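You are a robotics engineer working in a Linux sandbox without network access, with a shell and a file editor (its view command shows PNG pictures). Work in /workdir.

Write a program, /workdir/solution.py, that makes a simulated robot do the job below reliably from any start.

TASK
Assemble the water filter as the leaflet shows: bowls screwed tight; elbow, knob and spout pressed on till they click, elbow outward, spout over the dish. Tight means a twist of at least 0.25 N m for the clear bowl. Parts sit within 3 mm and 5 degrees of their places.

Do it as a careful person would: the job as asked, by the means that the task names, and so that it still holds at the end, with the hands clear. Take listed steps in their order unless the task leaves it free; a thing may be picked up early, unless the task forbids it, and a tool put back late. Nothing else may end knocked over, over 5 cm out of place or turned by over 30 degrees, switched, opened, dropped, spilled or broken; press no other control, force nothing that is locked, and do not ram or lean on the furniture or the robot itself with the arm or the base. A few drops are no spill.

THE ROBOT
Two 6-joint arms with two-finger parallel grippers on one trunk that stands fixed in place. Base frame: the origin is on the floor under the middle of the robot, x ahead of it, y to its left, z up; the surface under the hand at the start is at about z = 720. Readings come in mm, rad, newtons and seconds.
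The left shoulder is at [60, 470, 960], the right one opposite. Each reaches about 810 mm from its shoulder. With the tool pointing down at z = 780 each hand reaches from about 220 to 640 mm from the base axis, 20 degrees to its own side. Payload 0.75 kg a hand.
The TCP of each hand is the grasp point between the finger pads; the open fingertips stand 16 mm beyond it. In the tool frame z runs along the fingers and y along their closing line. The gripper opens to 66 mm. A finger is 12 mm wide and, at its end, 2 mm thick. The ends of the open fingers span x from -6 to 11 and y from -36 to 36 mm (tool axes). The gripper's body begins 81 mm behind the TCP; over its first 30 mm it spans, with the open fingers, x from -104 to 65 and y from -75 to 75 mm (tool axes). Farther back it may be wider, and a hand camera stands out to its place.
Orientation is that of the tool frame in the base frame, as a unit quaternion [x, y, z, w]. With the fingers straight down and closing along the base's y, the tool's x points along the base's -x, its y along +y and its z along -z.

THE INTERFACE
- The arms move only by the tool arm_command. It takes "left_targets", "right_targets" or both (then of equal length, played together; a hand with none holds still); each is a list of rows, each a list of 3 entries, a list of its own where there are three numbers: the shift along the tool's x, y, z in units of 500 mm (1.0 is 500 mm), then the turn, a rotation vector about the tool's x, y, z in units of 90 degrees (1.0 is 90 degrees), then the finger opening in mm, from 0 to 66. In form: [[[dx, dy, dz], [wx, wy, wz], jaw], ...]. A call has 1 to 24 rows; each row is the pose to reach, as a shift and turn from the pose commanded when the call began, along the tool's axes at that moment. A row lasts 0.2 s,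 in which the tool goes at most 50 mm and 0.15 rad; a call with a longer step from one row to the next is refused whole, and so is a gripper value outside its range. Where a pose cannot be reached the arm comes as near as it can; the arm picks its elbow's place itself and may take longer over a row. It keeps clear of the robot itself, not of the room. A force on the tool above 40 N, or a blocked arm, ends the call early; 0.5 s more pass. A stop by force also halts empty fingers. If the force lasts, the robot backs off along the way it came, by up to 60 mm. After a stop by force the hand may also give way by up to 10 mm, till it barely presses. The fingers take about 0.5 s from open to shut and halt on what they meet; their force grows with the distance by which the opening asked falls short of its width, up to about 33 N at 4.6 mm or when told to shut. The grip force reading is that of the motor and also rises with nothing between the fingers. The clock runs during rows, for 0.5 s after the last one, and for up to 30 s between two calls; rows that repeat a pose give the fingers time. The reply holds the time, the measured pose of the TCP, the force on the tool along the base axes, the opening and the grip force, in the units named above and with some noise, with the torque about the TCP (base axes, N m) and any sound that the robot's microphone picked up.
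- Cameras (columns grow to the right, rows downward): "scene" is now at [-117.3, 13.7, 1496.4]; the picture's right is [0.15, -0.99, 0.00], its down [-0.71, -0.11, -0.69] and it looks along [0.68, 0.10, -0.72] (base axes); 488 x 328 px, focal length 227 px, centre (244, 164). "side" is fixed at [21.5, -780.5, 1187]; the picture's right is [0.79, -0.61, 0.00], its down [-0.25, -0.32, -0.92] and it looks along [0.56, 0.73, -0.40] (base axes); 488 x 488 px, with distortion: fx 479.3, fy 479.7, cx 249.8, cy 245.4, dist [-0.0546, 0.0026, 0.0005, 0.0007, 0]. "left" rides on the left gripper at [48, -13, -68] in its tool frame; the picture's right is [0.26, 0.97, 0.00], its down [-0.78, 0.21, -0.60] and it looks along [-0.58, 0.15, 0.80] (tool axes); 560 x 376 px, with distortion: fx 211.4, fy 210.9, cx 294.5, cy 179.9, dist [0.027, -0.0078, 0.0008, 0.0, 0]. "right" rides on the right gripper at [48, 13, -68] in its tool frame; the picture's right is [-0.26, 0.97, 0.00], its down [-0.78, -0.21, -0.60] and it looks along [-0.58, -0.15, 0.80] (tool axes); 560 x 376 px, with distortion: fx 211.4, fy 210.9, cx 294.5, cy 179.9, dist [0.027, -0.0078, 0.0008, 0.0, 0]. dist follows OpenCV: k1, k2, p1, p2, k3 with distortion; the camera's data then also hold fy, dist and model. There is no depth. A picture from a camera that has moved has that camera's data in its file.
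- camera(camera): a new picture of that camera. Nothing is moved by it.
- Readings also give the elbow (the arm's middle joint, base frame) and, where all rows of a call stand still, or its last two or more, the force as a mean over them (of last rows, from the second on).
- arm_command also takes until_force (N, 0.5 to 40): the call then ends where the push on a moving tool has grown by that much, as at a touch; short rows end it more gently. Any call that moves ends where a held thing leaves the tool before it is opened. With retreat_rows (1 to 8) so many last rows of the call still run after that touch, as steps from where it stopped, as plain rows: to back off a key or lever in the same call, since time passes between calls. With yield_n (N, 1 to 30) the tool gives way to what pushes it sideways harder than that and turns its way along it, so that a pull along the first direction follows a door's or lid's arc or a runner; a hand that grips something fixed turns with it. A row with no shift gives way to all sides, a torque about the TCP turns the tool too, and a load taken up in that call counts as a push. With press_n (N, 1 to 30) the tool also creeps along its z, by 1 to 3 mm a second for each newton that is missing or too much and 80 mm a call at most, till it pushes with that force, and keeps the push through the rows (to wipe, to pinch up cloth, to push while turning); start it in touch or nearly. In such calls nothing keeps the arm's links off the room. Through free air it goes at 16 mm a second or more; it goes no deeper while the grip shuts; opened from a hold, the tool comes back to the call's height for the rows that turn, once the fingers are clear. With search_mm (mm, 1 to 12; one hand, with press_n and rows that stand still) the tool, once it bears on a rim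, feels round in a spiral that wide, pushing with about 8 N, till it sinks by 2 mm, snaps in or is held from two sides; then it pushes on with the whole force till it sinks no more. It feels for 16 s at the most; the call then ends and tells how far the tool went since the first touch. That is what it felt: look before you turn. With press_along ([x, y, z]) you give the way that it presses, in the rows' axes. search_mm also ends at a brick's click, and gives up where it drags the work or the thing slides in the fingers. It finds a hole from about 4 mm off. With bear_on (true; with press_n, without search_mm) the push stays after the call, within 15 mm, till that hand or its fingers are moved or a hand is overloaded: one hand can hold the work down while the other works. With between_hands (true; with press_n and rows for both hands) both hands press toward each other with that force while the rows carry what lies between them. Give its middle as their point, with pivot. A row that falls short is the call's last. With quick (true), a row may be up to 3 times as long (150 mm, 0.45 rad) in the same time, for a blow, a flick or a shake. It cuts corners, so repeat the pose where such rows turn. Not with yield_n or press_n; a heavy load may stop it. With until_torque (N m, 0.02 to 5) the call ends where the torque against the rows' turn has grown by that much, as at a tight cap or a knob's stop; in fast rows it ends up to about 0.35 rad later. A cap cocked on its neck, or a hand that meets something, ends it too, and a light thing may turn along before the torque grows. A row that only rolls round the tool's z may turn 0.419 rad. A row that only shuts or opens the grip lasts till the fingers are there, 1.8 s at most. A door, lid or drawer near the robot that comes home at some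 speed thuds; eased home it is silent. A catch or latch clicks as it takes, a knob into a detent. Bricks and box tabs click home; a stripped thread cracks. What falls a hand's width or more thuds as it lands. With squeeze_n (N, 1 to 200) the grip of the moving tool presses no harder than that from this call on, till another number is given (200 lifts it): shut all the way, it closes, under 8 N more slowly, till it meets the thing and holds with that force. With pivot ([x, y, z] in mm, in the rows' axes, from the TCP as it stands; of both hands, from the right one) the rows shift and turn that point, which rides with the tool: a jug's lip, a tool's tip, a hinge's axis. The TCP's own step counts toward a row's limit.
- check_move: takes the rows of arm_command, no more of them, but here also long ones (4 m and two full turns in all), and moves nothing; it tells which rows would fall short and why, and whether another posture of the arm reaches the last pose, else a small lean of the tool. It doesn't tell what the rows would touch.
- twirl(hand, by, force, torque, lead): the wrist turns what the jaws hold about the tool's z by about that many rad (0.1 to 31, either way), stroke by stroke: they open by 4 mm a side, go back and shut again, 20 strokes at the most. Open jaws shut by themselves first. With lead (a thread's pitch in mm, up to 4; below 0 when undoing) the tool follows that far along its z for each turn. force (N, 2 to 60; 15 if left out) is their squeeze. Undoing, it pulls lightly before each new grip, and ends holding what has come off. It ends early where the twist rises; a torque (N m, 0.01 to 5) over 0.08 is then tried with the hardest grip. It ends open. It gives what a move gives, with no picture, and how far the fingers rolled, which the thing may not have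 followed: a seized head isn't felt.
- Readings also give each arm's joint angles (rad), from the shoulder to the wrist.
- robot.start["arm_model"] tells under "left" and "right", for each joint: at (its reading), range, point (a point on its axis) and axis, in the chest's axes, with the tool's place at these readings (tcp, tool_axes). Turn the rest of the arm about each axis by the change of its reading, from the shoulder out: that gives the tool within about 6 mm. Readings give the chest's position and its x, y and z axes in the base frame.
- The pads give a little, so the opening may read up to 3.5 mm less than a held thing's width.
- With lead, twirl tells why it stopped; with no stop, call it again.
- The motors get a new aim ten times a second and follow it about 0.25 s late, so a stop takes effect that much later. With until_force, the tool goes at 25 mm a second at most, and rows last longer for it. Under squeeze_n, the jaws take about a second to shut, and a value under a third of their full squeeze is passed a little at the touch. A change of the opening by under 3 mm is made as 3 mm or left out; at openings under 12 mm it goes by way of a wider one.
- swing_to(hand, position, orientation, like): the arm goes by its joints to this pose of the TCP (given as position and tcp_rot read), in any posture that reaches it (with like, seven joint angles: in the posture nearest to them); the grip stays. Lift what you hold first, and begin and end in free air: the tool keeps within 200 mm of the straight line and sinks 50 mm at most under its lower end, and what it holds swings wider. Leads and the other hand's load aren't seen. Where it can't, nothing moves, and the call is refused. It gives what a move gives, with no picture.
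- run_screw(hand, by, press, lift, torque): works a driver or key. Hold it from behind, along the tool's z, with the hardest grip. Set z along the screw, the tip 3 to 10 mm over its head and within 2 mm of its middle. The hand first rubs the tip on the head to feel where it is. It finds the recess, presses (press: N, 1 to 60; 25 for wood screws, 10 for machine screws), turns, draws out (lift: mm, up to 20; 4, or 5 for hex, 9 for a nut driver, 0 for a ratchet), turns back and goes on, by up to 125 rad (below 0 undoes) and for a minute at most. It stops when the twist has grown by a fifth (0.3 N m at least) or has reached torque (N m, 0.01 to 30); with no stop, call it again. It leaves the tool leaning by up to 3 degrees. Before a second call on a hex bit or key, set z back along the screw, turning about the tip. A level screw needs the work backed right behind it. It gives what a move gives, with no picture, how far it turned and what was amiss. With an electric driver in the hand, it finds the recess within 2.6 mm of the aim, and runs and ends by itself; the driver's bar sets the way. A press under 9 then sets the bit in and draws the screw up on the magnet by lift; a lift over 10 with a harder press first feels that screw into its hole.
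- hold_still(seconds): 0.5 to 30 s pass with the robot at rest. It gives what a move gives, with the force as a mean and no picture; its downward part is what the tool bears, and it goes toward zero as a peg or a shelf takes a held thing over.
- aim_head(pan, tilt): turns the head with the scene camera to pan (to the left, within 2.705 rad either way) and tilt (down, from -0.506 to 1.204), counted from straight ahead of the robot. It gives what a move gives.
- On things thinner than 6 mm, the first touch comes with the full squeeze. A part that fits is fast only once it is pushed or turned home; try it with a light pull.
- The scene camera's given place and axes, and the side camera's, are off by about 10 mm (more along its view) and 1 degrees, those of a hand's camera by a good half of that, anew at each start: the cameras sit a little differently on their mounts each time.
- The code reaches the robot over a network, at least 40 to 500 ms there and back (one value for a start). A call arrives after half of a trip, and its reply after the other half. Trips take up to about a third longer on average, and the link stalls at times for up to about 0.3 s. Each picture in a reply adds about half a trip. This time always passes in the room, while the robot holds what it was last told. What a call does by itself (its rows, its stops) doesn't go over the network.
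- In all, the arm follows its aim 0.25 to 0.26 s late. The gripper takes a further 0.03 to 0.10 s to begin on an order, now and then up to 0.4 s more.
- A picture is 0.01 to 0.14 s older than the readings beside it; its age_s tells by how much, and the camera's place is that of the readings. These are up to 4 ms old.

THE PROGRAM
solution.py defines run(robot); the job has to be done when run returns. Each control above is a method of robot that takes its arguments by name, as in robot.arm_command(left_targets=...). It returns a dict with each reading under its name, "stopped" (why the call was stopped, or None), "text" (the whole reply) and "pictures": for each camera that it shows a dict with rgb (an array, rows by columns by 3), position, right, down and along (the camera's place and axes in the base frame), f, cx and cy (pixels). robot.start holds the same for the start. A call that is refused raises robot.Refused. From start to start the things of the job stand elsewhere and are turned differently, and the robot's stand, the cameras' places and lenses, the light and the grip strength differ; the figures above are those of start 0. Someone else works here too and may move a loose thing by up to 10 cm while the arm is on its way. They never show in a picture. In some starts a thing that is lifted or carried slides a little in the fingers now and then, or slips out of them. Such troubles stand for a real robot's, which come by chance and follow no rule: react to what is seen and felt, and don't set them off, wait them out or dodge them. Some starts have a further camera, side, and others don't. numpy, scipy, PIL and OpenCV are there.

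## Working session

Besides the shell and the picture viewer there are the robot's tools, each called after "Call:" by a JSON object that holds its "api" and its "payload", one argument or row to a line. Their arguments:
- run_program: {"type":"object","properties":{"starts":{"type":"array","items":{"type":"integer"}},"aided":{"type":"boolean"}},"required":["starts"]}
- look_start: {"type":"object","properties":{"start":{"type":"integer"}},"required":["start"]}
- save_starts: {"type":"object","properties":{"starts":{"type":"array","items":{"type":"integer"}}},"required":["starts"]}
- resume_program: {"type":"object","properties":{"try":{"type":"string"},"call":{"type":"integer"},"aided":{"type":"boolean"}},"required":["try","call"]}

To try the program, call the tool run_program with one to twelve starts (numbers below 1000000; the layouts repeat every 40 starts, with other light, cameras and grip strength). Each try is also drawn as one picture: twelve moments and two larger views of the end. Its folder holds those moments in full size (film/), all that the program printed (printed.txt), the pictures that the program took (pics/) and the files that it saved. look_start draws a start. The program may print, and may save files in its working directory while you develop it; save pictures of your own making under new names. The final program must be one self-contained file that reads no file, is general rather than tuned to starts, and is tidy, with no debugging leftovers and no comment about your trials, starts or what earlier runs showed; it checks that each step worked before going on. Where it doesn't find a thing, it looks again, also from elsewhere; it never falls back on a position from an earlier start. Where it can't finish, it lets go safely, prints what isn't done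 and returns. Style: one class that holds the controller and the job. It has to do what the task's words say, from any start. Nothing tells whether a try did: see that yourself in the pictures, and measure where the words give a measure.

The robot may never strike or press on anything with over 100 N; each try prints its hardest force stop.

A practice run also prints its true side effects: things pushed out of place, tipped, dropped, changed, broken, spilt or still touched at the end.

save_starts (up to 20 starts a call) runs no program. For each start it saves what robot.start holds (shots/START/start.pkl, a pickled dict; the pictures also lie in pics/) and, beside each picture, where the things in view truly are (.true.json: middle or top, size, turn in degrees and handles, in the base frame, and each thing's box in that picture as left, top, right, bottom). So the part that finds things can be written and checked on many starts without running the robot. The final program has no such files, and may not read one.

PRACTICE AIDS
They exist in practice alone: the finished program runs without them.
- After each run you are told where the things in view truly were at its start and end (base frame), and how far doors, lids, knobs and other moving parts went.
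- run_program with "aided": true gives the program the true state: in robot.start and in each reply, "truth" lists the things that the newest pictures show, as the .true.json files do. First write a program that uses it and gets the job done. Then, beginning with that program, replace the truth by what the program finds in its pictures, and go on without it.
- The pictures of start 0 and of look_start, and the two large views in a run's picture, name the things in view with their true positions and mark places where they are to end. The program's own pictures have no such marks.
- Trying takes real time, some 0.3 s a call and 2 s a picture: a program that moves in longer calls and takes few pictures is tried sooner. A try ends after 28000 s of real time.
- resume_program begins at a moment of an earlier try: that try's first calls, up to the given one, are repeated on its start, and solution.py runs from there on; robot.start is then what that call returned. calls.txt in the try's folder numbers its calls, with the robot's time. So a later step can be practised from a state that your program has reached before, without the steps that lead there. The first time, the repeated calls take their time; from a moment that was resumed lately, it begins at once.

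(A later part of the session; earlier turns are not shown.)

```bash
cd /workdir && cat dev/src/a_geo.py dev/src/c_models.py
```

```text
"""Assembles the water filter with two soft arms and the cameras on their hands.

Lengths are in mm and angles in rad. A pose is a 4 x 4 matrix in the robot's base frame.
"""
from contextlib import suppress
from functools import lru_cache
from itertools import permutations, product
from types import SimpleNamespace as NS

import cv2
import numpy as np
from scipy.sparse.csgraph import dijkstra
from scipy.spatial.transform import Rotation

cv2.setNumThreads(1)
X, Y, Z = np.eye(3)
TABLE = 720.0


# ---------------------------------------------------------------- geometry

def dot(a, b):
    return np.einsum('...i,...i', a, b)


def norm(v):
    return np.sqrt(dot(v, v))


def unit(v):
    v = np.asarray(v, float)
    return v / np.maximum(norm(v), 1e-9)[..., None]


def cross(a, b):
    return a[..., [1, 2, 0]] * b[..., [2, 0, 1]] - a[..., [2, 0, 1]] * b[..., [1, 2, 0]]


def shift(p):
    """The pose, or the poses, that shift by p."""
    p = np.asarray(p, float)
    T = np.tile(np.eye(4), p.shape[:-1] + (1, 1))
    T[..., :3, 3] = p
    return T


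def spin(axis, angle):
    """The pose, or the poses, that turn about axis 0, 1 or 2."""
    T = np.tile(np.eye(4), np.shape(angle) + (1, 1))
    i, j = (axis + 1) % 3, (axis + 2) % 3
    T[..., i, i] = T[..., j, j] = np.cos(angle)
    T[..., j, i] = np.sin(angle)
    T[..., i, j] = -T[..., j, i]
    return T


def frame(origin, z, x):
    """The pose with this origin and z axis whose x axis comes nearest to x."""
    z = unit(z)
    y = unit(cross(z, np.asarray(x, float)))
    T = shift(origin + 0 * y)
    T[..., :3, :3] = np.stack(np.broadcast_arrays(cross(y, z), y, z), -1)
    return T


def inv(T):
    back = shift(-np.einsum('...ji,...j', T[..., :3, :3], T[..., :3, 3]))
    back[..., :3, :3] = np.swapaxes(T[..., :3, :3], -1, -2)
    return back


def carry(T, points):
    """Points of a frame, seen from outside of it."""
    origin = T[..., :3, 3] if np.ndim(points) == 1 else T[..., None, :3, 3]
    return np.asarray(points, float) @ np.swapaxes(T[..., :3, :3], -1, -2) + origin


def twist(x):
    """The pose of a shift and a rotation vector."""
    T = shift(x[..., :3])
    T[..., :3, :3] = Rotation.from_rotvec(x[..., 3:]).as_matrix()
    return T


def untwist(T):
    return np.concatenate([T[..., :3, 3], Rotation.from_matrix(T[..., :3, :3]).as_rotvec()], -1)


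def angle(a, b):
    return np.arccos(np.clip(dot(unit(a), unit(b)), -1, 1))


def yaw_of(T):
    return np.arctan2(T[1, 0], T[0, 0])


def belief(mm, degrees, axes=np.eye(4)):
    """The information matrix of a pose that is known this well along and about some axes, given in its frame."""
    spread = np.r_[np.broadcast_to(mm, 3), np.radians(np.broadcast_to(degrees, 3))]
    J = untwist(inv(axes) @ twist(1e-4 * np.eye(6)) @ axes) * 1e4 / spread
    return J @ J.T


def mesh(*ranges):
    """All combinations of the given values, one flat array for each range."""
    return [a.ravel() for a in np.meshgrid(*ranges, indexing='ij')]


# ---------------------------------------------------------------- the arms

SIDES = dict(left=1, right=-1)
LINKS = ((2, (0, 0, 0)), (1, (59.6, 0, 300)), (1, (0, 0, 300)), (2, (0, 0, 0)), (1, (0, 0, 0)), (2, (0, 0, 199.75)))
LOW = np.array([-2.0, -1.7, 0.5, -2.9, 0.25, -2.95])
HIGH = np.array([2.0, 1.2, 2.75, 2.9, 2.12, 2.95])
# How far each joint trails its aim: by itself, for each N m of weight, and the same two against its motion.
LAG = np.array([[0, 0, 5.5, 0], [6.5, -3.6, 7, 0.8], [0, -3.2, 5.5, 0], [0, 0, 1.5, 0], [-1.5, 0, 1.5, 0], [0, 0, 3, 0]]) * 1e-3
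GIVE = np.array([5.7, 5.7, 4.5, 15, 15, 30]) * 1e-3  # How far each joint gives for each N m.
ERROR_SPREAD = np.r_[8, 8, 8, np.radians([1.5, 2, 2, 4, 4, 4]), 0.7, 0.7, 0.7, np.radians([0.3, 0.3, 0.3])]


def links(root, q):
    """The frames at the far end of each link, for joint angles q."""
    T, frames = shift(root), []
    for j, (axis, length) in enumerate(LINKS):
        T = T @ spin(axis, q[..., j]) @ shift(length)
        frames.append(T)
    return frames


def joints_for(root, T):
    """The joint angles that give the tool poses T. Out of reach, the elbow comes out nearly straight."""
    wrist = T[..., :3, 3] - T[..., :3, 2] * LINKS[5][1][2] - root
    (offset, _, upper), lower = LINKS[1][1], LINKS[2][1][2]
    kink, upper = np.arctan2(offset, upper), np.hypot(offset, upper)
    waist = np.arctan2(wrist[..., 1], wrist[..., 0])
    bend = np.arccos(np.clip((dot(wrist, wrist) - upper ** 2 - lower ** 2) / (2 * upper * lower), -1, 0.963))
    shoulder = angle(wrist, Z) - np.arctan2(lower * np.sin(bend), upper + lower * np.cos(bend)) - kink
    M = spin(1, -shoulder - bend - kink) @ spin(2, -waist) @ T
    return np.stack([waist, shoulder, bend + kink, np.arctan2(M[..., 1, 2], M[..., 0, 2]),
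                     np.arccos(np.clip(M[..., 2, 2], -1, 1)), np.arctan2(M[..., 2, 1], -M[..., 2, 0])], -1)


def leverage(q, point):
    """The torque on each joint for each N that pushes up at a point of the tool."""
    frames = links(np.zeros(3), q)
    pivots = np.array([np.zeros(3)] + [T[:3, 3] for T in frames[:-1]])
    return cross(np.array([T[:3, axis] for T, (axis, _) in zip(frames, LINKS)]), carry(frames[-1], point) - pivots)[:, 2] / 1000


def lag_terms(q, trend):
    """What each joint's lag depends on: the torque of the arm's weight and which way it last went."""
    frames = links(np.zeros(3), q)
    F = [T[..., :3, 3] for T in frames]
    masses = ((0.8, F[1] / 2), (0.7, (F[1] + F[2]) / 2), (0.9, 0.45 * F[5] + 0.55 * F[2]))
    torque = np.stack([sum(dot(frames[j][..., :3, LINKS[j][0]], cross(centre - F[min(j - 1, 2) if j else 0], -9.81e-3 * mass * Z))
                           for mass, centre in masses[max(0, min(j - 1, 2)):]) for j in range(6)], -1)
    return np.stack(np.broadcast_arrays(1.0, torque, trend, trend * np.abs(torque)), -1)


def pointing(place, heading, tilt, roll=0.0):
    """A tool pose that leans by tilt from straight down toward heading, the camera behind it."""
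    return shift(place) @ spin(2, heading) @ spin(1, np.pi - tilt) @ spin(2, roll)


# ---------------------------------------------------------------- the things

NECKS = (133.7, 46.5, -40.7)
DECK, NECK_TOP, TRAY, PEG_TOP = 27.5, 42.7, 9.7, 41.4
INLET, TAP, OUTLET, SEAT = (0.2, 198.8), (-27.9, -113.9), (24.25, -114), (0, -185)
CANDLES, PRESS_FITS = ('sediment', 'carbon', 'ceramic'), ('elbow', 'knob', 'spout')
STEPS = [(name, shift([0, y, height])) for names, height in ((3 * ['ring'], DECK), (CANDLES, DECK), (3 * ['bowl'], DECK + 4))
         for name, y in zip(names, NECKS)]
STEPS += [('elbow', shift([*INLET, DECK]) @ spin(2, np.pi / 2)), ('knob', shift([*TAP, DECK])), ('dish', shift([*SEAT, TRAY])),
          ('grid', shift([*SEAT, TRAY + 19])),
          ('spout', shift([*OUTLET, DECK]) @ spin(2, np.arctan2(*np.subtract(SEAT, OUTLET)[::-1])))]
MOVABLE = {name for name, _ in STEPS} - {'ring'}  # What can be set down on the table and taken anew.
PITCH = 3.0  # Of the bowls' thread.
TIGHT, TIGHT_ENOUGH = 0.48, 0.4  # The twist to be read at the wrist, whose own friction adds about 0.1 N m.
HOOK = np.radians(12)  # How far a ring is tilted to hook it over its neck.
UPRIGHT = np.eye(4)
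END_FOR_END = shift(94.5 * Z) @ spin(0, np.pi)  # A candle's ends are alike.
AROUND = np.radians(np.arange(0, 360, 15))
COCKED = [spin(2, turn) @ shift([foot, 0, 2]) @ spin(1, tilt) @ shift([-27, 0, -2])  # How a ring may lean on its neck.
          for foot, tilt in ((26.5, 0.3), (31.5, 0.44), (38, 0.44), (45, 0.42)) for turn in AROUND]
LEANS = np.array([UPRIGHT] + [shift((9 + 25 * tilt) * Z) @ spin(2, turn) @ spin(1, tilt) @ spin(2, -turn) @ shift(-9 * Z)
                              for tilt in (0.08, 0.16, 0.24) for turn in AROUND])  # How the spout may lean on its peg.
STAND_OFF, LIFT = 55.0, 40.0
REGRASP = 2.5  # The cost of setting a thing down on its way.
PAD, TIP = np.array([2.5, 0, 9]), np.array([2.7, 0, 16])
# Places, headings and tilts of the left hand from which its camera covers its half of the table.
LOOKOUTS = ((400, 120, 965, -0.5, 0), (490, 130, 1020, -0.4, 0.2), (540, 310, 1020, 0, 0.25),
            (550, 470, 965, -0.1, 0.1), (420, 500, 965, -0.1, 0), (400, 330, 965, 0.1, 0),
            (230, 170, 965, -0.4, 0), (250, 330, 965, -0.1, -0.1), (250, 470, 965, 0.1, 0))


def bulk(rounds=(), boxes=()):
    """The room that a thing takes: cylinders (foot, axis, length, radius, bore) and boxes (corners)."""
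    rounds = [(np.array(foot, float), unit(axis), *sizes) for foot, axis, *sizes in rounds]
    balls, turn = [], np.linspace(0, 2 * np.pi, 10, endpoint=False)
    for foot, axis, length, radius, _ in rounds:
        if length > 2 * radius or radius < 6:
            heights = np.linspace(min(radius, length / 2), max(length - radius, length / 2), int(length / max(radius, 8)) + 1)
            balls += [np.r_[foot + height * axis, radius] for height in heights]
        if radius >= 6:
            rim = carry(frame(foot, axis, axis[[1, 2, 0]]), radius * np.c_[np.cos(turn), np.sin(turn), 0 * turn])
            balls += list(np.c_[np.r_[rim, rim + length * axis], np.zeros(20)])
    balls += [np.r_[corner, 0] for low, high in boxes for corner in zip(*mesh(*zip(low, high)))]
    return NS(rounds=rounds, boxes=np.reshape(boxes, (-1, 2, 3)), balls=np.array(balls))


def distance(room, points):
    """How far points, given in a thing's frame, are outside of it."""
    beyond = []
    for foot, axis, length, radius, bore in room.rounds:
        height = (points - foot) @ axis
        out = norm(points - foot - height[..., None] * axis)
        off_wall = np.maximum(out - radius, bore - out) if bore else out - radius
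        beyond.append(np.stack([off_wall, np.maximum(-height, height - length)], -1))
    beyond += [np.maximum(low - points, points - high) for low, high in room.boxes]
    return np.min([norm(np.maximum(b, 0)) + np.minimum(b.max(-1), 0) for b in beyond], 0)


def bottom(room, pose):
    """The height of a thing's lowest point."""
    return (carry(pose, room.balls[:, :3])[:, 2] - room.balls[:, 3]).min()


def hand_balls(side, width):
    """Balls that cover the hand at this opening, as x, y, z and radius in the tool's frame."""
    balls = [(x, y * (width / 2 + out), 16 - depth, 0.03 * depth)
             for depth in (0, 6, 13, 22, 33, 46, 62) for y in (1, -1) for x in (8 + 0.25 * depth, -3 - 0.36 * depth)
             for out in (0.1 * depth, 2.3 + min(0.435 * depth, 25))]
    balls += [(20, y * (width / 2 + out), -52, 10) for y in (1, -1) for out in (13, 19)]
    balls += [(x, y, -84, 23) for x in (-14, 8) for y in (-58, -29, 0, 29, 58)]
    balls += [(44, -10 * side, -75, 25), (-96, 0, -111, 28), (-58, 0, -116, 26)]
    balls += [(0, 0, -125, 34), (0, 0, -165, 34), (0, 0, -205, 42)]
    return np.array(balls)


def opening_for(width):
    return min(width + 11.5, 66.0)


def grips(point, width, tilts, headings=(0,), pad=8.0, penalty=0.0):
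    """Ways to hold a thing, with a point of it between the pads, pad mm beyond the TCP."""
    heading, tilt = np.radians(mesh(headings, tilts))
    return [(T, width, penalty) for T in pointing(np.array(point, float), heading, tilt) @ shift([-2.5, 0, -pad])]


def circle(radius, height, count=8):
    turn = np.linspace(0, 2 * np.pi, count, endpoint=False)
    return np.c_[radius * np.cos(turn), radius * np.sin(turn), np.full(count, height)]


def block(xs, ys, zs):
    return np.c_[tuple(mesh(xs, ys, zs))]


def kind(form, room, probes, holds, rests, rise, mouth, symmetric=True, drop=0.0, clarity=0.4, **more):
    """A kind of part. Its origin is where it meets its seat, and z points up from there.

    At the height rise it is clear of the seat, at mouth it begins to enter, and at drop it is let go.
    clarity is the share of its edges that has to show where it is said to be.
    """
    poses, widths, penalties = map(np.array, zip(*holds))
    return NS(form=form, room=room, probes=probes, holds=poses, widths=widths, penalties=penalties, rests=rests, rise=rise,
              mouth=mouth, symmetric=symmetric, drop=drop, clarity=clarity, middle=room.balls[:, :3].mean(0), **more)


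def lying(height, droop=0.0, roll=0.0):
    return shift(height * Z) @ spin(1, np.radians(90 + droop)) @ spin(2, np.radians(roll))


def ring_kind():
    form = shape(tubes=[(circle(27, 2, 48)[np.arange(-1, 48)], 2.0, 'red')])
    probes = ('red', 2, circle(27, 2, 24)), ('red', -1, circle(18, 2)), ('red', -1, circle(36, 2))
    holds = grips((0, 27, 2), 4, range(-60, 61, 10), (0, 180), pad=12)
    holds += grips((0, 27, 2), 4, range(-60, 61, 15), (0, 180), pad=8.5, penalty=2)
    rests = [UPRIGHT, shift(12 * Z), shift(DECK * Z), shift((DECK + 12) * Z) @ spin(1, 0.4)]
    return kind(form, bulk([((0, 0, 0), Z, 4, 29, 25)]), probes, holds, rests, 31, 15, drop=19, clarity=0.55)


def candle_kind(colour):
    form = shape([((0, 0, 0), Z, 4.5, 20.4, 0, 0.7, 'grey', 'f'), ((0, 0, 4.5), Z, 85.5, 19.8, 0, 0, colour, 's'),
                  ((0, 0, 90), Z, 4.5, 20.4, 6.4, 0.7, 'grey grey black', 'tTf')])
    holds = grips((0, 0, 78), 40, range(-90, 91, 10)) + grips((0, 0, 58), 40, range(-90, 91, 15), penalty=0.3)
    probes = ((colour, 0.7, np.r_[circle(12, 12, 4), circle(12, 36, 4), circle(12, 60, 4)]), ('grey', 0.4, circle(14, 93, 6)),
              ('table', 0.2, circle(32, 0)), (colour, -0.4, circle(34, 12)), ('grey', -0.3, circle(32, 93, 6)))
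    return kind(form, bulk([((0, 0, 0), Z, 95, 20.5, 0)]), probes, holds, [UPRIGHT, lying(20.5)], 38, 22)


def bowl_kind():
    form = shape([((0, 0, 0), Z, 16, 29, 24.6, 0.7, 'blue', 'sftFT'), ((0, 0, 16), Z, 83, 26, 25.99, 5, 'glass', 'st')])
    holds = grips((0, 0, 80), 52, range(-100, 101, 10)) + grips((0, 0, 55), 52, range(-105, 106, 15), penalty=0.3)
    holds += grips((0, 0, 32), 52, range(45, 136, 15), pad=10, penalty=1) + grips((0, 0, 8), 58, range(60, 136, 15), penalty=1)
    holds += grips((0, 0, 82), 52, range(-100, 101, 20), pad=12, penalty=1.5)
    probes = (('blue', 1, circle(27, 8, 12)), ('glass', 0.4, np.r_[circle(14, 54, 4), circle(14, 84, 4)]),
              ('blue', -0.5, np.r_[circle(40, 8), circle(14, 54, 4)]))
    room = bulk([((0, 0, 0), Z, 16, 29, 0), ((0, 0, 16), Z, 83, 26, 0)])
    return kind(form, room, probes, holds, [UPRIGHT, lying(29.5, 2)], 104, 11, drop=8, clarity=0.27)


def elbow_kind():
    form = shape([((0, 0, 0), Z, 31, 9.6, 5, 0.7, 'blue', 'sf'), ((0, 0, 24), Z, 10, 9.6, 0, 3, 'blue', 't'),
                  ((0, 0, 24.8), X, 21.2, 6.1, 0, 0, 'blue', 's'), ((21.2, 0, 24.8), X, 5.1, 7.3, 0, 0.7, 'blue', 'sft')],
                 step=1.5)
    holds = grips((0, 0, 23), 19, range(-70, 71, 10), (0, 180))
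    for pad in (11, 13):
        holds += grips((8.3, 0, 24.8), 36, range(-120, 121, 15), (83, 90, 97, -83, -90, -97), pad, pad / 3 - 2.5)
        for turn in np.radians((85, 95, -85, -95)):
            end_to_end = grips((0, 0, 0), 34, range(-45, 46, 15), (0, 180), pad, pad / 3 - 2)
            holds += [(shift(17 * Z) @ spin(0, turn) @ T, *rest) for T, *rest in end_to_end]
    probes = (('blue', 0.6, block((-5, 5), 0, (4, 16, 29))), ('blue', 0.4, block((15, 22), 0, 25)),
              ('blue', -0.9, np.r_[block((-19, 22), 0, 4), block((-19, 36), 0, 25), block((0, 20), 0, 43), [(0, 0, -10)]]))
    return kind(form, bulk([((0, 0, 0), Z, 34, 9.6, 0), ((0, 0, 24.8), X, 26.3, 7.3, 0)]), probes, holds,
                [UPRIGHT, lying(9.6, 2, 85), lying(9.6, 2, -85)], 28, 14, symmetric=False)


def knob_kind():
    form = shape([((0, 0, 0), Z, 15, 14, 0, 0.2, 'green', 'sf'), ((0, 0, 15), Z, 6, 13.8, 0, 3.3, 'green', 't')], step=2)
    probes = ('green', 1, circle(8, 18)), ('green', -0.7, circle(24, 18))
    holds = grips((0, 0, 15), 28, range(-70, 71, 10), pad=10)
    return kind(form, bulk([((0, 0, 0), Z, 21, 14, 0)]), probes, holds, [UPRIGHT], 28, 14)


def dish_kind():
    form = shape([((0, 0, 0), Z, 23.6, 28, 24.3, 0.7, 'slate slate black', 'sftT')])
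    probes = ('slate', 1, np.r_[circle(22, 24, 12), circle(22, 6), circle(8, 6, 4)]), ('slate', -0.8, circle(37, 24, 12))
    holds = grips((0, 0, 16), 56, range(-60, 61, 10), pad=10)
    return kind(form, bulk([((0, 0, 0), Z, 24, 28, 0)]), probes, holds, [UPRIGHT], 22, 6)


def grid_kind():
    form = shape([((0, 0, 5), Z, 9, 28, 0, 0.3, 'table chrome', 't')])
    probes = ('grey', 1, np.r_[circle(23, 13, 12), circle(10, 13, 6)]), ('grey', -0.8, circle(35, 13, 12))
    holds = grips((0, 0, 10), 56, range(-60, 61, 10), pad=12)
    return kind(form, bulk([((0, 0, 0), Z, 14, 28, 0)]), probes, holds, [UPRIGHT], 22, 5)


def either_way(*angles):
    return [sign * value for sign in (1, -1) for value in angles]


def spout_kind(on_peg=False):
    """The thin stem swings in the fingers, so the spout is set on its peg by its socket, and then turned by its top."""
    x, z = np.array([(0, 37), (0, 130), (9, 142.5), (20, 149.5), (55, 150.5), (71, 144), (75, 131), (75.5, 111)]).T
    tube, radius = np.c_[x, 0 * x, z], 3.85
    lengths = np.r_[0, np.cumsum(norm(np.diff(tube, axis=0)))]
    spine = np.stack([np.interp(np.arange(20, lengths[-1], 5), lengths, values) for values in tube.T], 1)
    form = shape([((0, 0, 0), Z, 29, 9.5, 0, 0.7, 'chrome', 'sf'), ((0, 0, 28), Z, 9, 9.5, 0, 8, 'chrome', 't')],
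                 tubes=[(tube, radius, 'chrome')])
    room = bulk([((0, 0, 0), Z, 31, 10, 0)] + [(a, b - a, norm(b - a), 4.3, 0) for a, b in zip(tube, tube[1:])])
    if on_peg:
        holds = grips((0, 0, 128), 8, range(-50, 51, 10), (0, 180), 9)
        holds += grips((0, 0, 114), 8, either_way(35, 50, 65), either_way(30, 60, 90, 120, 150), 11, 3)
        holds += grips((0, 0, 46), 8, either_way(35, 50, 65), either_way(30, 60, 90, 120, 150), 11, 8)
    else:
        holds = grips((0, 0, 18), 20, either_way(48, 54, 60, 70, 85, 100, 115), either_way(60, 75, 90, 105, 120), 10.5)
        for piece, pad, penalty in ((shift(48 * Z), 11.5, 1), (shift(80 * Z), 12.5, 1.5), (shift(115 * Z), 13, 2),
                                    (shift([37, 0, 150]) @ spin(1, np.pi / 2), 13.5, 2.5), (shift([75, 0, 122]), 13.5, 3)):
            across = grips((0, 0, 0), 8, either_way(55, 72, 90, 108, 125), either_way(78, 90, 102), pad, penalty)
            holds += [(piece @ T, *rest) for T, *rest in across]
    core = np.r_[block(0, 0, (8, 22, 45, 60, 75, 90, 105, 120)), tube[2:], [(37, 0, 152)]]
    beside = np.r_[block((-12, 12), 0, (45, 75, 105)), block(37, 0, (140, 164)), block((63, 88), 0, 120)]
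    probes = ('chrome', 1, core), ('chrome', -0.8, beside)
    rests = [lying(height, droop, roll) for height, droop in ((11, 2.5), (11, -2), (17, 5), (10.5, -9)) for roll in (90, -90)]
    return kind(form, room, probes, holds, rests, 28, 14, symmetric=False, clarity=0.36, spine=spine, radius=radius)


def base_kind():
    necks = [((0, y, DECK), Z, NECK_TOP - DECK, 24.5, 21.05) for y in NECKS]
    spigots = [((0, y, DECK), Z, 22.1, 5.9, 0) for y in NECKS]
    pegs = [((*place, DECK), Z, PEG_TOP - DECK, radius, 0) for place, radius in ((INLET, 4.8), (TAP, 3.9), (OUTLET, 6.4))]
    seat = ((*SEAT, TRAY), Z, 6.3, 32, 28.8)
    body, tray = ((-49.9, -141.5, 0), (49.9, 223.5, DECK)), ((-37.8, -223.5, 0), (37.8, -138.5, TRAY))
    form = shape([(*r, 0, 'white white shade', 'T') for r in necks + [seat]] + [(*r, 0, 'shade white', 't') for r in spigots]
                 + [(*r, 0.7, colour, 'st') for r, colour in zip(pegs, ('blue', 'brass', 'shade'))],
                 [(*body, 4.75, 'white'), (*tray, 1, 'white')])
    probes = (('white', 1.0, block((-36, 36), np.linspace(-130, 210, 12), DECK)),
              ('white', 0.2, block((-20, 20), (-170, -205), TRAY)),
              ('table', 0.4, block((-90, 68), np.linspace(-130, 210, 8), DECK)),
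              ('table', 0.3, block((-30, 0, 30), (-250, 244), DECK)))
    return NS(form=form, room=bulk(necks + spigots + pegs + [seat], [body, tray]), probes=probes, middle=np.zeros(3))


def fixture(form, room, probes, rest=UPRIGHT):
    return NS(form=form, room=room, probes=probes, rests=[rest], symmetric=False, middle=room.balls[:, :3].mean(0))


def rack_kind():
    plate = (-30.5, -124, 0), (30.5, 124, 4)
    probes = (('wood', 0.7, block((-24, 24), np.linspace(-117, 117, 9), 4)), ('wood', 0.7, block((-24, 0, 24), (-117, 117), 4)),
              ('wood', -0.8, np.r_[block((-39, 39), (-100, 0, 100), 4), block((-15, 15), (-133, 133), 4)]))
    rails = [((x - 4, -120, 0), (x + 4, 120, 12)) for x in (-13.5, 13.5)]
    return fixture(shape(boxes=[(*plate, 0.5, 'wood')]), bulk(boxes=[plate] + rails), probes)


def stand_kind():
    plate, post = ((-29, -90, 0), (29, 90, 7)), ((-14, -78, 0), Z, 114)
    probes = (('wood', 0.6, block((-22, 22), np.linspace(-82, 82, 6), 4)), ('wood', 0.4, block(-14, -78, (36, 60, 84, 102))),
              ('wood', -0.8, np.r_[block((-38, 38), (-60, 0, 60), 4), block((-15, 15), (-99, 99), 4)]))
    room = bulk([(*post, 10, 0), ((8, -5, 0), Z, 21, 6.5, 0), ((8, 54, 0), Z, 21, 4.5, 0)], [plate])
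    return fixture(shape([(*post, 9, 0, 1, 'wood', 'st')], [(*plate, 0.5, 'wood')]), room, probes)


def leaflet_kind():
    lines = [(-205 * Y, 205 * Y, -Z, 80, 'grey')] + [(210 * out + 5 * Z, 210 * out + 120 * Z, out, 30, 'grey') for out in (Y, -Y)]
    across = np.linspace(-200, 200, 11)
    probes = (('grey', 1, block(0, across, (13, 40, 101))), ('table', 0.5, block(-9, across, -4)),
              ('table', 0.5, block(0, (-221, 221), (13, 40))))
    return fixture(shape(lines=lines), bulk(boxes=[((-4, -214, 0), (100, 214, 301))]), probes, spin(1, np.radians(27)))


KINDS = dict(leaflet=leaflet_kind(), stand=stand_kind(), rack=rack_kind(),
             ring=ring_kind(), sediment=candle_kind('grey'), carbon=candle_kind('black'), ceramic=candle_kind('orange'),
             bowl=bowl_kind(), elbow=elbow_kind(), knob=knob_kind(), dish=dish_kind(), grid=grid_kind(), spout=spout_kind())
ON_PEG = dict(KINDS, spout=spout_kind(on_peg=True))
BASE = base_kind()
ON_STAND = shift([8, -5, 7]) @ spin(2, np.arctan2(-73, -22))
# Where things may stand, seen from the filter's base, as long as the table has not been looked over.
UNSEEN = bulk(boxes=[((-500, -900, 0), (500, 900, 170)), ((150, -300, 0), (500, 300, 275))])
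HAND = bulk([(-400 * Z, Z, 380, 120, 0)])
BODY = bulk(boxes=[((-400, -700, 750), (158, 700, 835))])
# The robot keeps these balls round its hand off its body.
BODY_GUARD = np.array([(x, side * y, z, radius) for side in (1, -1)
                       for x, y, z, radius in ((0, 25, -9, 53), (-48, 36, -40, 41), (-2, 29, -87, 76), (-107, 31, -101, 35))])
```

```bash
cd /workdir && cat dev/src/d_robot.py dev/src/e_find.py
```

```text
class Trouble(Exception):
    """A step did not work out."""


class OutOfReach(Trouble):
    """The arm came only as near as it could."""


class Blocked(Trouble):
    """The hand or its load met something unforeseen."""


class FilterAssembly:
    """The controller of the two arms and the job that they do."""

    def __init__(self, robot):
        self.robot, self.reply = robot, robot.start
        self.arms = [self.new_arm(name, side) for name, side in SIDES.items()]
        self.tables, self.sightings, self.base, self.things, self.unseen = {}, [], None, [], []
        self.table = self.last_arm = None
        self.random = np.random.default_rng(0)

    def new_arm(self, name, side):
        arm = NS(name=name, side=side, root=np.array([60, 470 * side, 960.0]), errors=np.zeros(15), jaw=66.0, load=None,
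                 home=np.array([0.15 * side, -0.25, 1.95, 0, 1.35, 0]), adrift=True, trend=np.zeros(6),
                 lag=LAG.copy(), lag_info=np.tile(np.diag([1, 10, 4, 100.0]), (6, 1, 1)))
        arm.mount = arm.given_mount = inv(self.read_pose(arm)) @ camera_pose(self.reply['pictures'][name])
        arm.aim = self.joints(arm)
        return arm

    # ------------------------------------------------------------ where the arms are

    def reading(self, arm, name):
        return np.array(self.reply[f'{arm.name}_{name}'], float)

    def read_pose(self, arm):
        return twist(np.r_[self.reading(arm, 'position'), Rotation.from_quat(self.reading(arm, 'tcp_rot')).as_rotvec()])

    def joints(self, arm):
        """The joint readings, from the tool's pose, which is read more finely than they are."""
        return joints_for(arm.root, self.read_pose(arm))

    def tool(self, arm, q=None, errors=None):
        """Where the tool truly is at these joint readings, or now."""
        q, errors = self.joints(arm) if q is None else q, arm.errors if errors is None else errors
        return links(arm.root + errors[:3], q + errors[3:9])[-1] @ twist(errors[9:])

    def solve(self, arm, T):
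        """The joint readings that truly give the tool poses T."""
        return joints_for(arm.root + arm.errors[:3], T @ inv(twist(arm.errors[9:]))) - arm.errors[3:9]

    # ------------------------------------------------------------ moving

    def swing(self, arm, q):
        """Goes to q through free air and thereby learns the commanded pose anew."""
        aim = q + dot(arm.lag, lag_terms(q, 0))
        T = links(arm.root, aim)[-1]
        with suppress(self.robot.Refused):
            self.reply = self.robot.swing_to(hand=arm.name, position=T[:3, 3].tolist(),
                                             orientation=Rotation.from_matrix(T[:3, :3]).as_quat().tolist())
            arm.aim, arm.adrift = aim, False

    def bearing(self, arm):
        """Where each joint stands in its band of friction, from -1 to 1."""
        if arm.adrift:
            return arm.trend
        q = self.joints(arm)
        middle, top = (dot(arm.lag, lag_terms(q, trend)) for trend in (0, 1))
        return np.clip((arm.aim - q - middle) / np.maximum(top - middle, 1e-3), -1, 1)

    def send(self, arm, aims, may_stop=False, **options):
        """Commands these joint angles, one row each. Tells why the arm stopped, if it was meant to feel its way."""
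        self.last_arm = arm
        T = links(arm.root, np.r_[[arm.aim], aims])[-1]
        steps = untwist(inv(T[:-1]) @ T[1:])
        parts = np.maximum(norm(steps[:, :3]) / 48, norm(steps[:, 3:]) / 0.14).astype(int) + 1
        aims = np.concatenate([np.linspace(a, b, n + 1)[1:] for a, b, n in zip([arm.aim, *aims], aims, parts)])
        for first in range(0, len(aims), 24):
            batch = aims[first:first + 24]
            steps = untwist(inv(links(arm.root, arm.aim)[-1]) @ links(arm.root, batch)[-1])
            rows = [[(step[:3] / 500).tolist(), (step[3:] / (np.pi / 2)).tolist(), float(arm.jaw)] for step in steps]
            self.reply = self.robot.arm_command(**{arm.name + '_targets': rows}, **options)
            arm.aim = batch[-1]
            self.listen(arm)
            if 'out of reach' in self.reply['text']:
                arm.aim, arm.adrift = self.joints(arm), True
                self.swing(arm, arm.aim)
                raise OutOfReach('the arm cannot go there')
            if self.reply['stopped']:
                arm.aim, arm.adrift = self.joints(arm), True
                if 'left the tool' in self.reply['stopped']:
                    raise Trouble('the load has slipped out of the fingers')
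                if not (may_stop or options):
                    raise Blocked(self.reply['stopped'])
                return self.reply['stopped']
        return None

    def listen(self, arm):
        """A click tells that the part in this hand is fast, and a pop that the part nearest to it has come off again."""
        heard = self.reply['text'].partition('heard:')[2]
        if arm.load and arm.load.thing.name in PRESS_FITS and ('snap' in heard or 'click' in heard):
            arm.load.thing.fast = True
        pressed_on = [thing for thing in self.things if thing.fast and thing.name in PRESS_FITS]
        if pressed_on and heard.rfind('pop') > max(heard.rfind('snap'), heard.rfind('click')):
            min(pressed_on, key=lambda thing: norm((thing.pose - self.tool(arm))[:2, 3])).fast = False

    def follow(self, arm, path, pace=40.0, afresh=False, **options):
        """Follows a fine path of joint readings, easing in and out and making up for sag and friction.

        Afresh, the aims come from the model of the lag alone; else they go on from the last aim.
        """
        path = np.r_[[self.joints(arm)], path]
        T = links(arm.root, path)[-1]
        steps = untwist(inv(T[:-1]) @ T[1:])
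        effort = np.max([norm(steps[:, :3]) / pace, norm(steps[:, 3:]) / 0.11, np.abs(np.diff(path, axis=0)).max(1) / 0.13], 0)
        effort = np.r_[0, np.cumsum(effort + 1e-9)]
        count = int(effort[-1] + 3) if effort[-1] > 0.5 else 1
        speed = np.minimum(3, np.minimum(np.arange(count + 1), count + 1 - np.arange(count + 1)))
        rows = np.stack([np.interp(np.cumsum(speed) / speed.sum() * effort[-1], effort, q) for q in path.T], 1)
        trends = [self.bearing(arm)]
        for step in np.diff(rows, axis=0):
            trends.append(np.clip(trends[-1] + step / 0.002, -1, 1))
        terms, arm.trend = lag_terms(rows, np.array(trends)), trends[-1]
        aims = rows + dot(arm.lag, terms)
        fade = np.minimum(np.arange(count)[:, None] / 3, 1) if afresh else 0
        stopped = self.send(arm, aims[1:] + (arm.aim - aims[0]) * (1 - fade), **options)
        if afresh and count > 4 and not (stopped or arm.adrift):
            arm.lag_info += terms[-1][:, :, None] * terms[-1][:, None]
            gain = np.linalg.solve(arm.lag_info, terms[-1][..., None])[..., 0]
            arm.lag += gain * np.clip(rows[-1] - self.joints(arm), -0.01, 0.01)[:, None]
        return stopped

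    def glide(self, arm, goal, pace=15.0, **options):
        """Moves the tool straight to a pose."""
        return self.follow(arm, self.line(arm, self.tool(arm), goal), pace, **options)

    def settle(self, arm, goal, point, axis, across=0.6):
        """Brings a point that rides with the tool to its place at the goal, most exactly across the axis.

        The big joints stick and slip, above all when they turn back, so small errors are left to the wrist.
        """
        weights = np.r_[np.diag([3.0, 3, 0.7]) @ frame(np.zeros(3), axis, axis[[1, 2, 0]] + 0.1)[:3, :3].T @ np.eye(3, 6),
                        50 * np.eye(3, 6, 3)]

        def error(q):
            T = self.tool(arm, q)
            return np.concatenate([carry(goal, point) - carry(T, point), untwist(goal @ inv(T))[..., 3:]], -1)

        for attempt in range(6):
            q = self.joints(arm)
            miss, wanted = error(q), self.solve(arm, goal) - q
            free = np.abs(wanted) > np.where(wanted * self.bearing(arm) > 0, [4, 3, 6, 0, 0, 0], [8, 6, 12, 0, 0, 0]) * 1e-3
            there = norm(cross(miss[:3], axis)) < across * (1 + attempt / 5) and not free[:3].any()
            if there or norm(self.reading(arm, 'wrist_force')) > 14:
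                break
            J = weights @ (miss - error(q + 1e-4 * np.eye(6))).T * 1e4 * free
            self.follow(arm, [q + 0.85 * np.linalg.solve(J.T @ J + 400 * np.eye(6), J.T @ weights @ miss)])
        self.note('settled', attempt, error(self.joints(arm)) * [1, 1, 1, 57, 57, 57])

    def arrive(self, arm, goal, point, way, across=0.6):
        """Comes to a pose along a way, stopping short at first so that no joint has to turn back."""
        self.glide(arm, shift(-3.5 * way) @ goal, 8)
        self.settle(arm, goal, point, way, across)

    def relax(self, arm):
        """Aims at where the arm is, so that it stops pushing."""
        q = self.joints(arm)
        self.send(arm, np.tile(q + dot(arm.lag, lag_terms(q, 0)), (2, 1)))

    def press(self, arm, force, rows, aside=np.zeros(3), **options):
        """Pushes straight down with this force, moving aside meanwhile."""
        aims = joints_for(arm.root, shift(np.linspace(0 * aside, aside, rows)) @ links(arm.root, arm.aim)[-1])
        self.send(arm, aims, press_n=force, press_along=(-self.tool(arm)[2, :3]).tolist(), **options)
        arm.adrift = True

    def push_till_click(self, arm):
        """Pushes the load straight down, ever harder, till it is fast.

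        Each joint's aim leads by what that joint gives, so that no sideways force builds up.
        """
        start, top, lead = arm.aim, self.tool(arm)[2, 3], -GIVE * leverage(self.joints(arm), arm.load.pose[:3, 3])
        for force in (10, 18, 24, 29, 33, 35):
            if arm.load.thing.fast or self.tool(arm)[2, 3] < top - 14:
                break
            more = np.clip(force - self.reading(arm, 'wrist_force')[2], 2, 10)
            if self.send(arm, arm.aim + np.minimum(np.arange(1, 6) / 3, 1)[:, None] * more * lead, may_stop=True):
                return
            self.note('push', force, self.reading(arm, 'wrist_force'), self.tool(arm)[:3, 3], arm.load.thing.fast)
        self.send(arm, np.linspace(arm.aim, start, 4)[1:])

    def twist_felt(self, arm):
        """The torque against a clockwise turn about the vertical."""
        return self.reading(arm, 'moment')[2]

    def line(self, arm, start, goal):
        """The joint readings along a straight way of the tool."""
        step = untwist(inv(start) @ goal)
        count = int(max(norm(step[:3]) / 6, norm(step[3:]) / 0.04)) + 1
        return self.solve(arm, start @ twist(np.linspace(0, 1, count + 1)[1:, None] * step))

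    def set_jaw(self, arm, opening, rows=1, **options):
        arm.jaw = opening
        self.send(arm, np.tile(arm.aim, (rows, 1)), **options)

    # ------------------------------------------------------------ looking

    def look(self, camera):
        """A new view from a hand or, with None, from the head."""
        name = camera.name if camera else 'scene'
        picture = self.robot.camera(camera=name)['pictures'][name]
        if name not in self.tables:
            self.tables[name] = table_colour(picture['rgb'])
        view = make_view(picture, self.tables[name])
        if camera:
            view.arm, view.width = camera, self.reading(camera, 'width')
            view.q = joints_for(camera.root, view.pose @ inv(camera.given_mount))
            view.tool = self.tool(camera, view.q)
            view.pose = view.tool @ camera.mount
            mask_fingers(view, camera.mount, view.width)
        return view

    def look_from(self, arm, q):
        """A view from this posture, or from as near to it as the arm comes."""
        with suppress(OutOfReach):
            self.travel(arm, q)
        return self.look(arm)

    def calibrate_mount(self, arm):
        """Finds the camera's true place on the hand from the outlines of the fingers."""
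        views = []
        for opening in (20, 42, 66):
            self.set_jaw(arm, opening, 3)
            views.append(self.look(arm))
            views[-1].free[:], views[-1].pose = 1, np.eye(4)
        forms, known, results = [finger_shape(view.width) for view in views], belief((5, 5, 10), 0.7), []
        for depth in (0, -14, 14):
            error = np.r_[0, 0, depth, 0, 0, 0.0]
            for reach in (45, 40, 30, 20, 14, 10, 6, 4, 3, 2):
                T, info, pull, hits = inv(arm.mount @ twist(error)), known, -known @ error, []
                for view, form in zip(views, forms):
                    edges = find_edges(view, form, T, reach)
                    miss, J = misses(view, edges, T)
                    slope = J[:, :3] @ T[:3, :3].T
                    J = -np.c_[slope, cross(carry(T, edges.points), slope)]
                    weighted = J.T * edges.weight / ((1 + (2 * miss / reach) ** 2) * (0.7 + 0.15 * reach)) ** 2
                    info, pull = info + weighted @ J, pull + weighted @ miss
                    hits += list((edges.weight > 0) & (np.abs(miss) < 1))
                error += np.linalg.solve(info, pull)
            results.append((np.mean(hits), error))
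        share, error = max(results, key=lambda result: result[0])
        self.note('mount', arm.name, share, error * [1, 1, 1, 100, 100, 100])
        if share > 0.6:
            arm.mount = arm.mount @ twist(error)
        return share > 0.6

    def sight_base(self, view, result):
        """Adds a sighting of the base and refits the errors of both arms and the base's place to all."""
        spread = 3 * np.linalg.inv(result.info + belief(50, 10)) + np.linalg.inv(belief(0.5, 0.12))
        self.sightings.append((view.arm.side, view.q, inv(view.arm.mount @ inv(view.pose) @ result.pose),
                               np.linalg.cholesky(np.linalg.inv(spread)).T))
        sides, q, seen, weights = map(np.array, zip(*self.sightings))

        def residuals(x):
            base, out = shift([x[0], x[1], TABLE]) @ spin(2, x[2]), np.zeros((len(q), 6))
            for arm, errors in zip(self.arms, x[3:].reshape(2, -1)):
                own = sides == arm.side
                if own.any():
                    out[own] = untwist(seen[own] @ inv(self.tool(arm, q[own], errors)) @ base)
            return dot(weights, out[:, None])

        x = np.r_[self.base[:2, 3], yaw_of(self.base), self.arms[0].errors, self.arms[1].errors]
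        known = np.diag(np.r_[0, 0, 0, ERROR_SPREAD ** -2, ERROR_SPREAD ** -2])
        for scale in (100, 5, 3):
            miss = residuals(x)
            J = np.stack([1e4 * (residuals(x + 1e-4 * e) - miss).ravel() for e in np.eye(len(x))], 1)
            weighted = J.T * np.repeat(1 / (1 + dot(miss, miss) / scale ** 2), 6)
            x = x - np.linalg.solve(weighted @ J + known, weighted @ miss.ravel() + known @ x)
        self.base = shift([x[0], x[1], TABLE]) @ spin(2, x[2])
        self.arms[0].errors, self.arms[1].errors = x[3:].reshape(2, -1)

    def spot_base(self, views):
        """Roughly where the base is."""
        for _, pose in best_of(match(chart(views), BASE, UPRIGHT, np.radians(np.arange(-30, 31, 3)), 1), 1):
            return pose
        raise Trouble('the base is nowhere to be seen')

    def calibrate_arm(self, arm):
        """Looks at the base from many postures, to learn how the arm's readings err."""
        targets = carry(self.base, block(0, np.arange(-90, 91, 10) + 40 * arm.side, DECK))
        good, tour = 0, self.viewpoints(arm, targets, 14)[::-1]
        while tour and good < 10:
            view = self.look_from(arm, tour.pop(int(np.argmin(norm(tour - self.joints(arm)))) if good else -1))
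            if good < 3:
                starts = self.base @ shift(block(0 if good else (0, -30, 30), (0, -24, 24, -48, 48), 0))
                results = [fit([view], BASE.form, start, belief(15, 4), (24, 16, 10, 6, 4)) for start in starts]
                result = fit([view], BASE.form, max(results, key=lambda result: result.count).pose, belief(50, 10), (4, 3, 2))
            else:
                result = fit([view], BASE.form, self.base, belief(15, 4), (14, 8, 5, 3, 2))
            self.note('view', arm.name, result.share, result.count, untwist(inv(self.base) @ result.pose) * [1, 1, 1, 57, 57, 57])
            if result.share > 0.65 and result.count > 120:
                self.sight_base(view, result)
                good += 1
        if good < 5:
            raise Trouble(f'the {arm.name} camera does not make out the base')
        self.note('errors', arm.name, arm.errors * np.repeat([1, 57, 57, 1, 57], 3), self.base[:3, 3])

    def overview(self, arm, vary=0.0):
        """Views of this arm's half of the table from high above, from varied places if asked."""
        views, arm.jaw = [], 66.0
        for x, y, z, heading, tilt in LOOKOUTS:
            change = vary * self.random.uniform((-0.04, -0.06, 0, 0, -0.1, -0.5), (0.04, 0, 0, 0, 0.1, 0.5))
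            views.append(self.look_from(arm, self.solve(arm, pointing([x, y * arm.side, z], heading * arm.side, tilt)) + change))
        return views

    def calibrate(self):
        """Learns how the hands and their cameras truly lie. Returns views of the whole table."""
        self.sightings = []
        for arm in self.arms:
            self.swing(arm, arm.home)
        self.base = self.spot_base([self.look(None)])
        self.unseen = [(UNSEEN, self.base)]
        views = []
        for arm in self.arms:
            self.calibrate_mount(arm)
            self.calibrate_arm(arm)
            views += self.overview(arm)
        for view in views:
            view.pose = self.tool(view.arm, view.q) @ view.arm.mount
        return views

    def note(self, *words, **extra):
        pass

    # ------------------------------------------------------------ finding things

    def named(self, name):
        return [thing for thing in self.things if thing.name == name]

    @staticmethod
    def nearest_views(views, room, pose, count=4):
        """The views that show most of a thing, from closest by."""
        points = carry(pose, room.balls[:, :3])
        worth = [visibility(view, points) ** 2 / norm(view.pose[:3, 3] - points.mean(0)) for view in views]
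        return [views[i] for i in np.argsort(worth)[::-1][:count] if worth[i] > 0] or views[:1]

    def may_rest(self, thing, pose, slack):
        """Whether this place is not taken by anything else."""
        kind = thing.kind
        if min(norm((carry(pose, kind.middle) - arm.root)[:2]) for arm in self.arms) > 800 and thing.name != 'leaflet':
            return False
        for other in self.things:
            if other is not thing and other.pose is not None:
                apart = 100 if {thing.name, other.name} == {'rack', 'stand'} else 25 * (other.name == thing.name)
                if norm(carry(other.pose, other.kind.middle) - carry(pose, kind.middle)) < apart:
                    return False
        cores = [foot + axis * length / 2 for foot, axis, length, _, bore in kind.room.rounds if not bore]
        points = carry(pose, np.vstack([kind.room.balls[:, :3], kind.probes[0][2]] + cores))
        points[:, 2] = np.maximum(points[:, 2], TABLE)
        return self.gaps(points, 0, self.obstacles([thing])).min() > -slack

    def candidates(self, thing, views, table, count):
        """Fits of a thing at its likeliest places, the best first. What has been carried may also have come down on the base."""
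        kind, found, results = thing.kind, [], []
        levels = [(0, self.table)]
        if thing.tried and thing.name in MOVABLE:
            levels += [(high[2], outline_of(self.base, low, high)) for low, high in BASE.room.boxes]
        for rest, (level, outline) in product(kind.rests, levels):
            step = 360 if kind.symmetric and rest[2, 2] > 0.99 else 4 if np.ptp(kind.room.balls[:, :3]) > 130 else 15
            spots = match(table, kind, shift(level * Z) @ rest, np.radians(np.arange(0, 360, step)), 4 + count, outline)
            spots = [(score, pose) for score, pose in best_of(spots, 32) if self.may_rest(thing, pose, 10)]
            found += best_of(spots, 2 + 4 * count)
        found = best_of(found, 6 + 6 * count)
        if thing.name == 'spout':
            found += [(0.6, stand.pose @ ON_STAND) for stand in self.named('stand') if stand.pose is not None]
        for score, pose in found:
            near = self.nearest_views(views, kind.room, pose)
            leeway = dict(spout=6, elbow=5, ring=4).get(thing.name, 1.5)
            result = self.refit(near, thing, pose, (10, leeway), (leeway, 10), (7, 5, 3, 2))
            result = self.refit(near, thing, result.pose, (10, leeway), (leeway, 10), (4, 3, 2))
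            result.worth = result.count / (result.count / max(result.share, 0.01) + 15) + 0.5 * score
            results.append(result)
        return sorted(results, key=lambda result: -result.worth)

    def locate(self, things, views, table):
        """Seeks these things on a chart of the views. Those not found are left without a pose."""
        for thing in things:
            thing.pose = None
        for name in KINDS:
            wanted = [thing for thing in things if thing.name == name]
            for result in self.candidates(wanted[0], views, table, len(wanted)) if wanted else ():
                if wanted and result.share > 0.42 and result.worth > 0.68 and self.may_rest(wanted[0], result.pose, 5):
                    self.note('found', name, result.worth, result.share, untwist(result.pose))
                    wanted.pop(0).pose = result.pose

    def viewpoints(self, arm, targets, count, away=(170, 260), lean=0.7):
        """Free and widely differing postures from which the hand's camera sees these targets."""
        targets = targets[self.random.integers(len(targets), size=900)]
        heading, tilt, roll, away = self.random.uniform((-1.0, -0.1, -1.2, away[0]), (1.0, lean, 1.2, away[1]), (900, 4)).T
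        heading += np.arctan2(*(targets - arm.root).T[1::-1])
        q = self.solve(arm, pointing(targets, heading, tilt, roll) @ shift(away[:, None] * -Z))
        q = q[((q > LOW + 0.1) & (q < HIGH - 0.1)).all(1) & (np.abs(q[:, 5]) < 1.9) & (self.body_gap(arm, q) > 20)]
        gap = self.clearance(arm, q, self.swept_balls(arm), self.in_the_way(arm))
        q = q[(gap > 20) & (self.tool(arm, q)[:, 2, 3] > TABLE + 140)]
        tour = [q[np.argmin(norm(q - np.median(q, 0)))]] if len(q) else []
        while 0 < len(tour) < count:
            tour.append(q[np.argmax(norm((q[:, None] - tour) * [3, 2, 2, 1, 1.5, 0.7]).min(1))])
        return tour

    def views_of(self, place, count, scatter=0.0, away=(170, 260)):
        """Views of a place by the hand on its side."""
        arm = min(self.arms, key=lambda arm: norm(arm.root - place))
        arm.jaw = 66.0
        return [self.look_from(arm, q) for q in self.viewpoints(arm, place + circle(scatter, 0), count, away)]

    def survey(self, things, views=None):
        """Seeks these things on the whole table, in new views as long as any is missing."""
        for _ in range(3):
            views = views or [view for arm in self.arms for view in self.overview(arm, 1.0)]
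            table = chart(views)
            self.table = table_top(table) if self.table is None else self.table
            self.locate(things, views, table)
            things, views = [thing for thing in things if thing.pose is None], None
            if not things:
                return

    def seek(self, thing):
        """Finds a thing again that is no longer where it was, close by or else anywhere."""
        if thing.pose is not None:
            place = np.r_[carry(thing.pose, thing.kind.middle)[:2], TABLE + 20]
            views = self.views_of(place, 4, 50, (200, 280))
            self.locate([thing], views, chart(views, place[:2] - 240, place[:2] + 240))
        if thing.pose is None:
            self.survey([thing])
```

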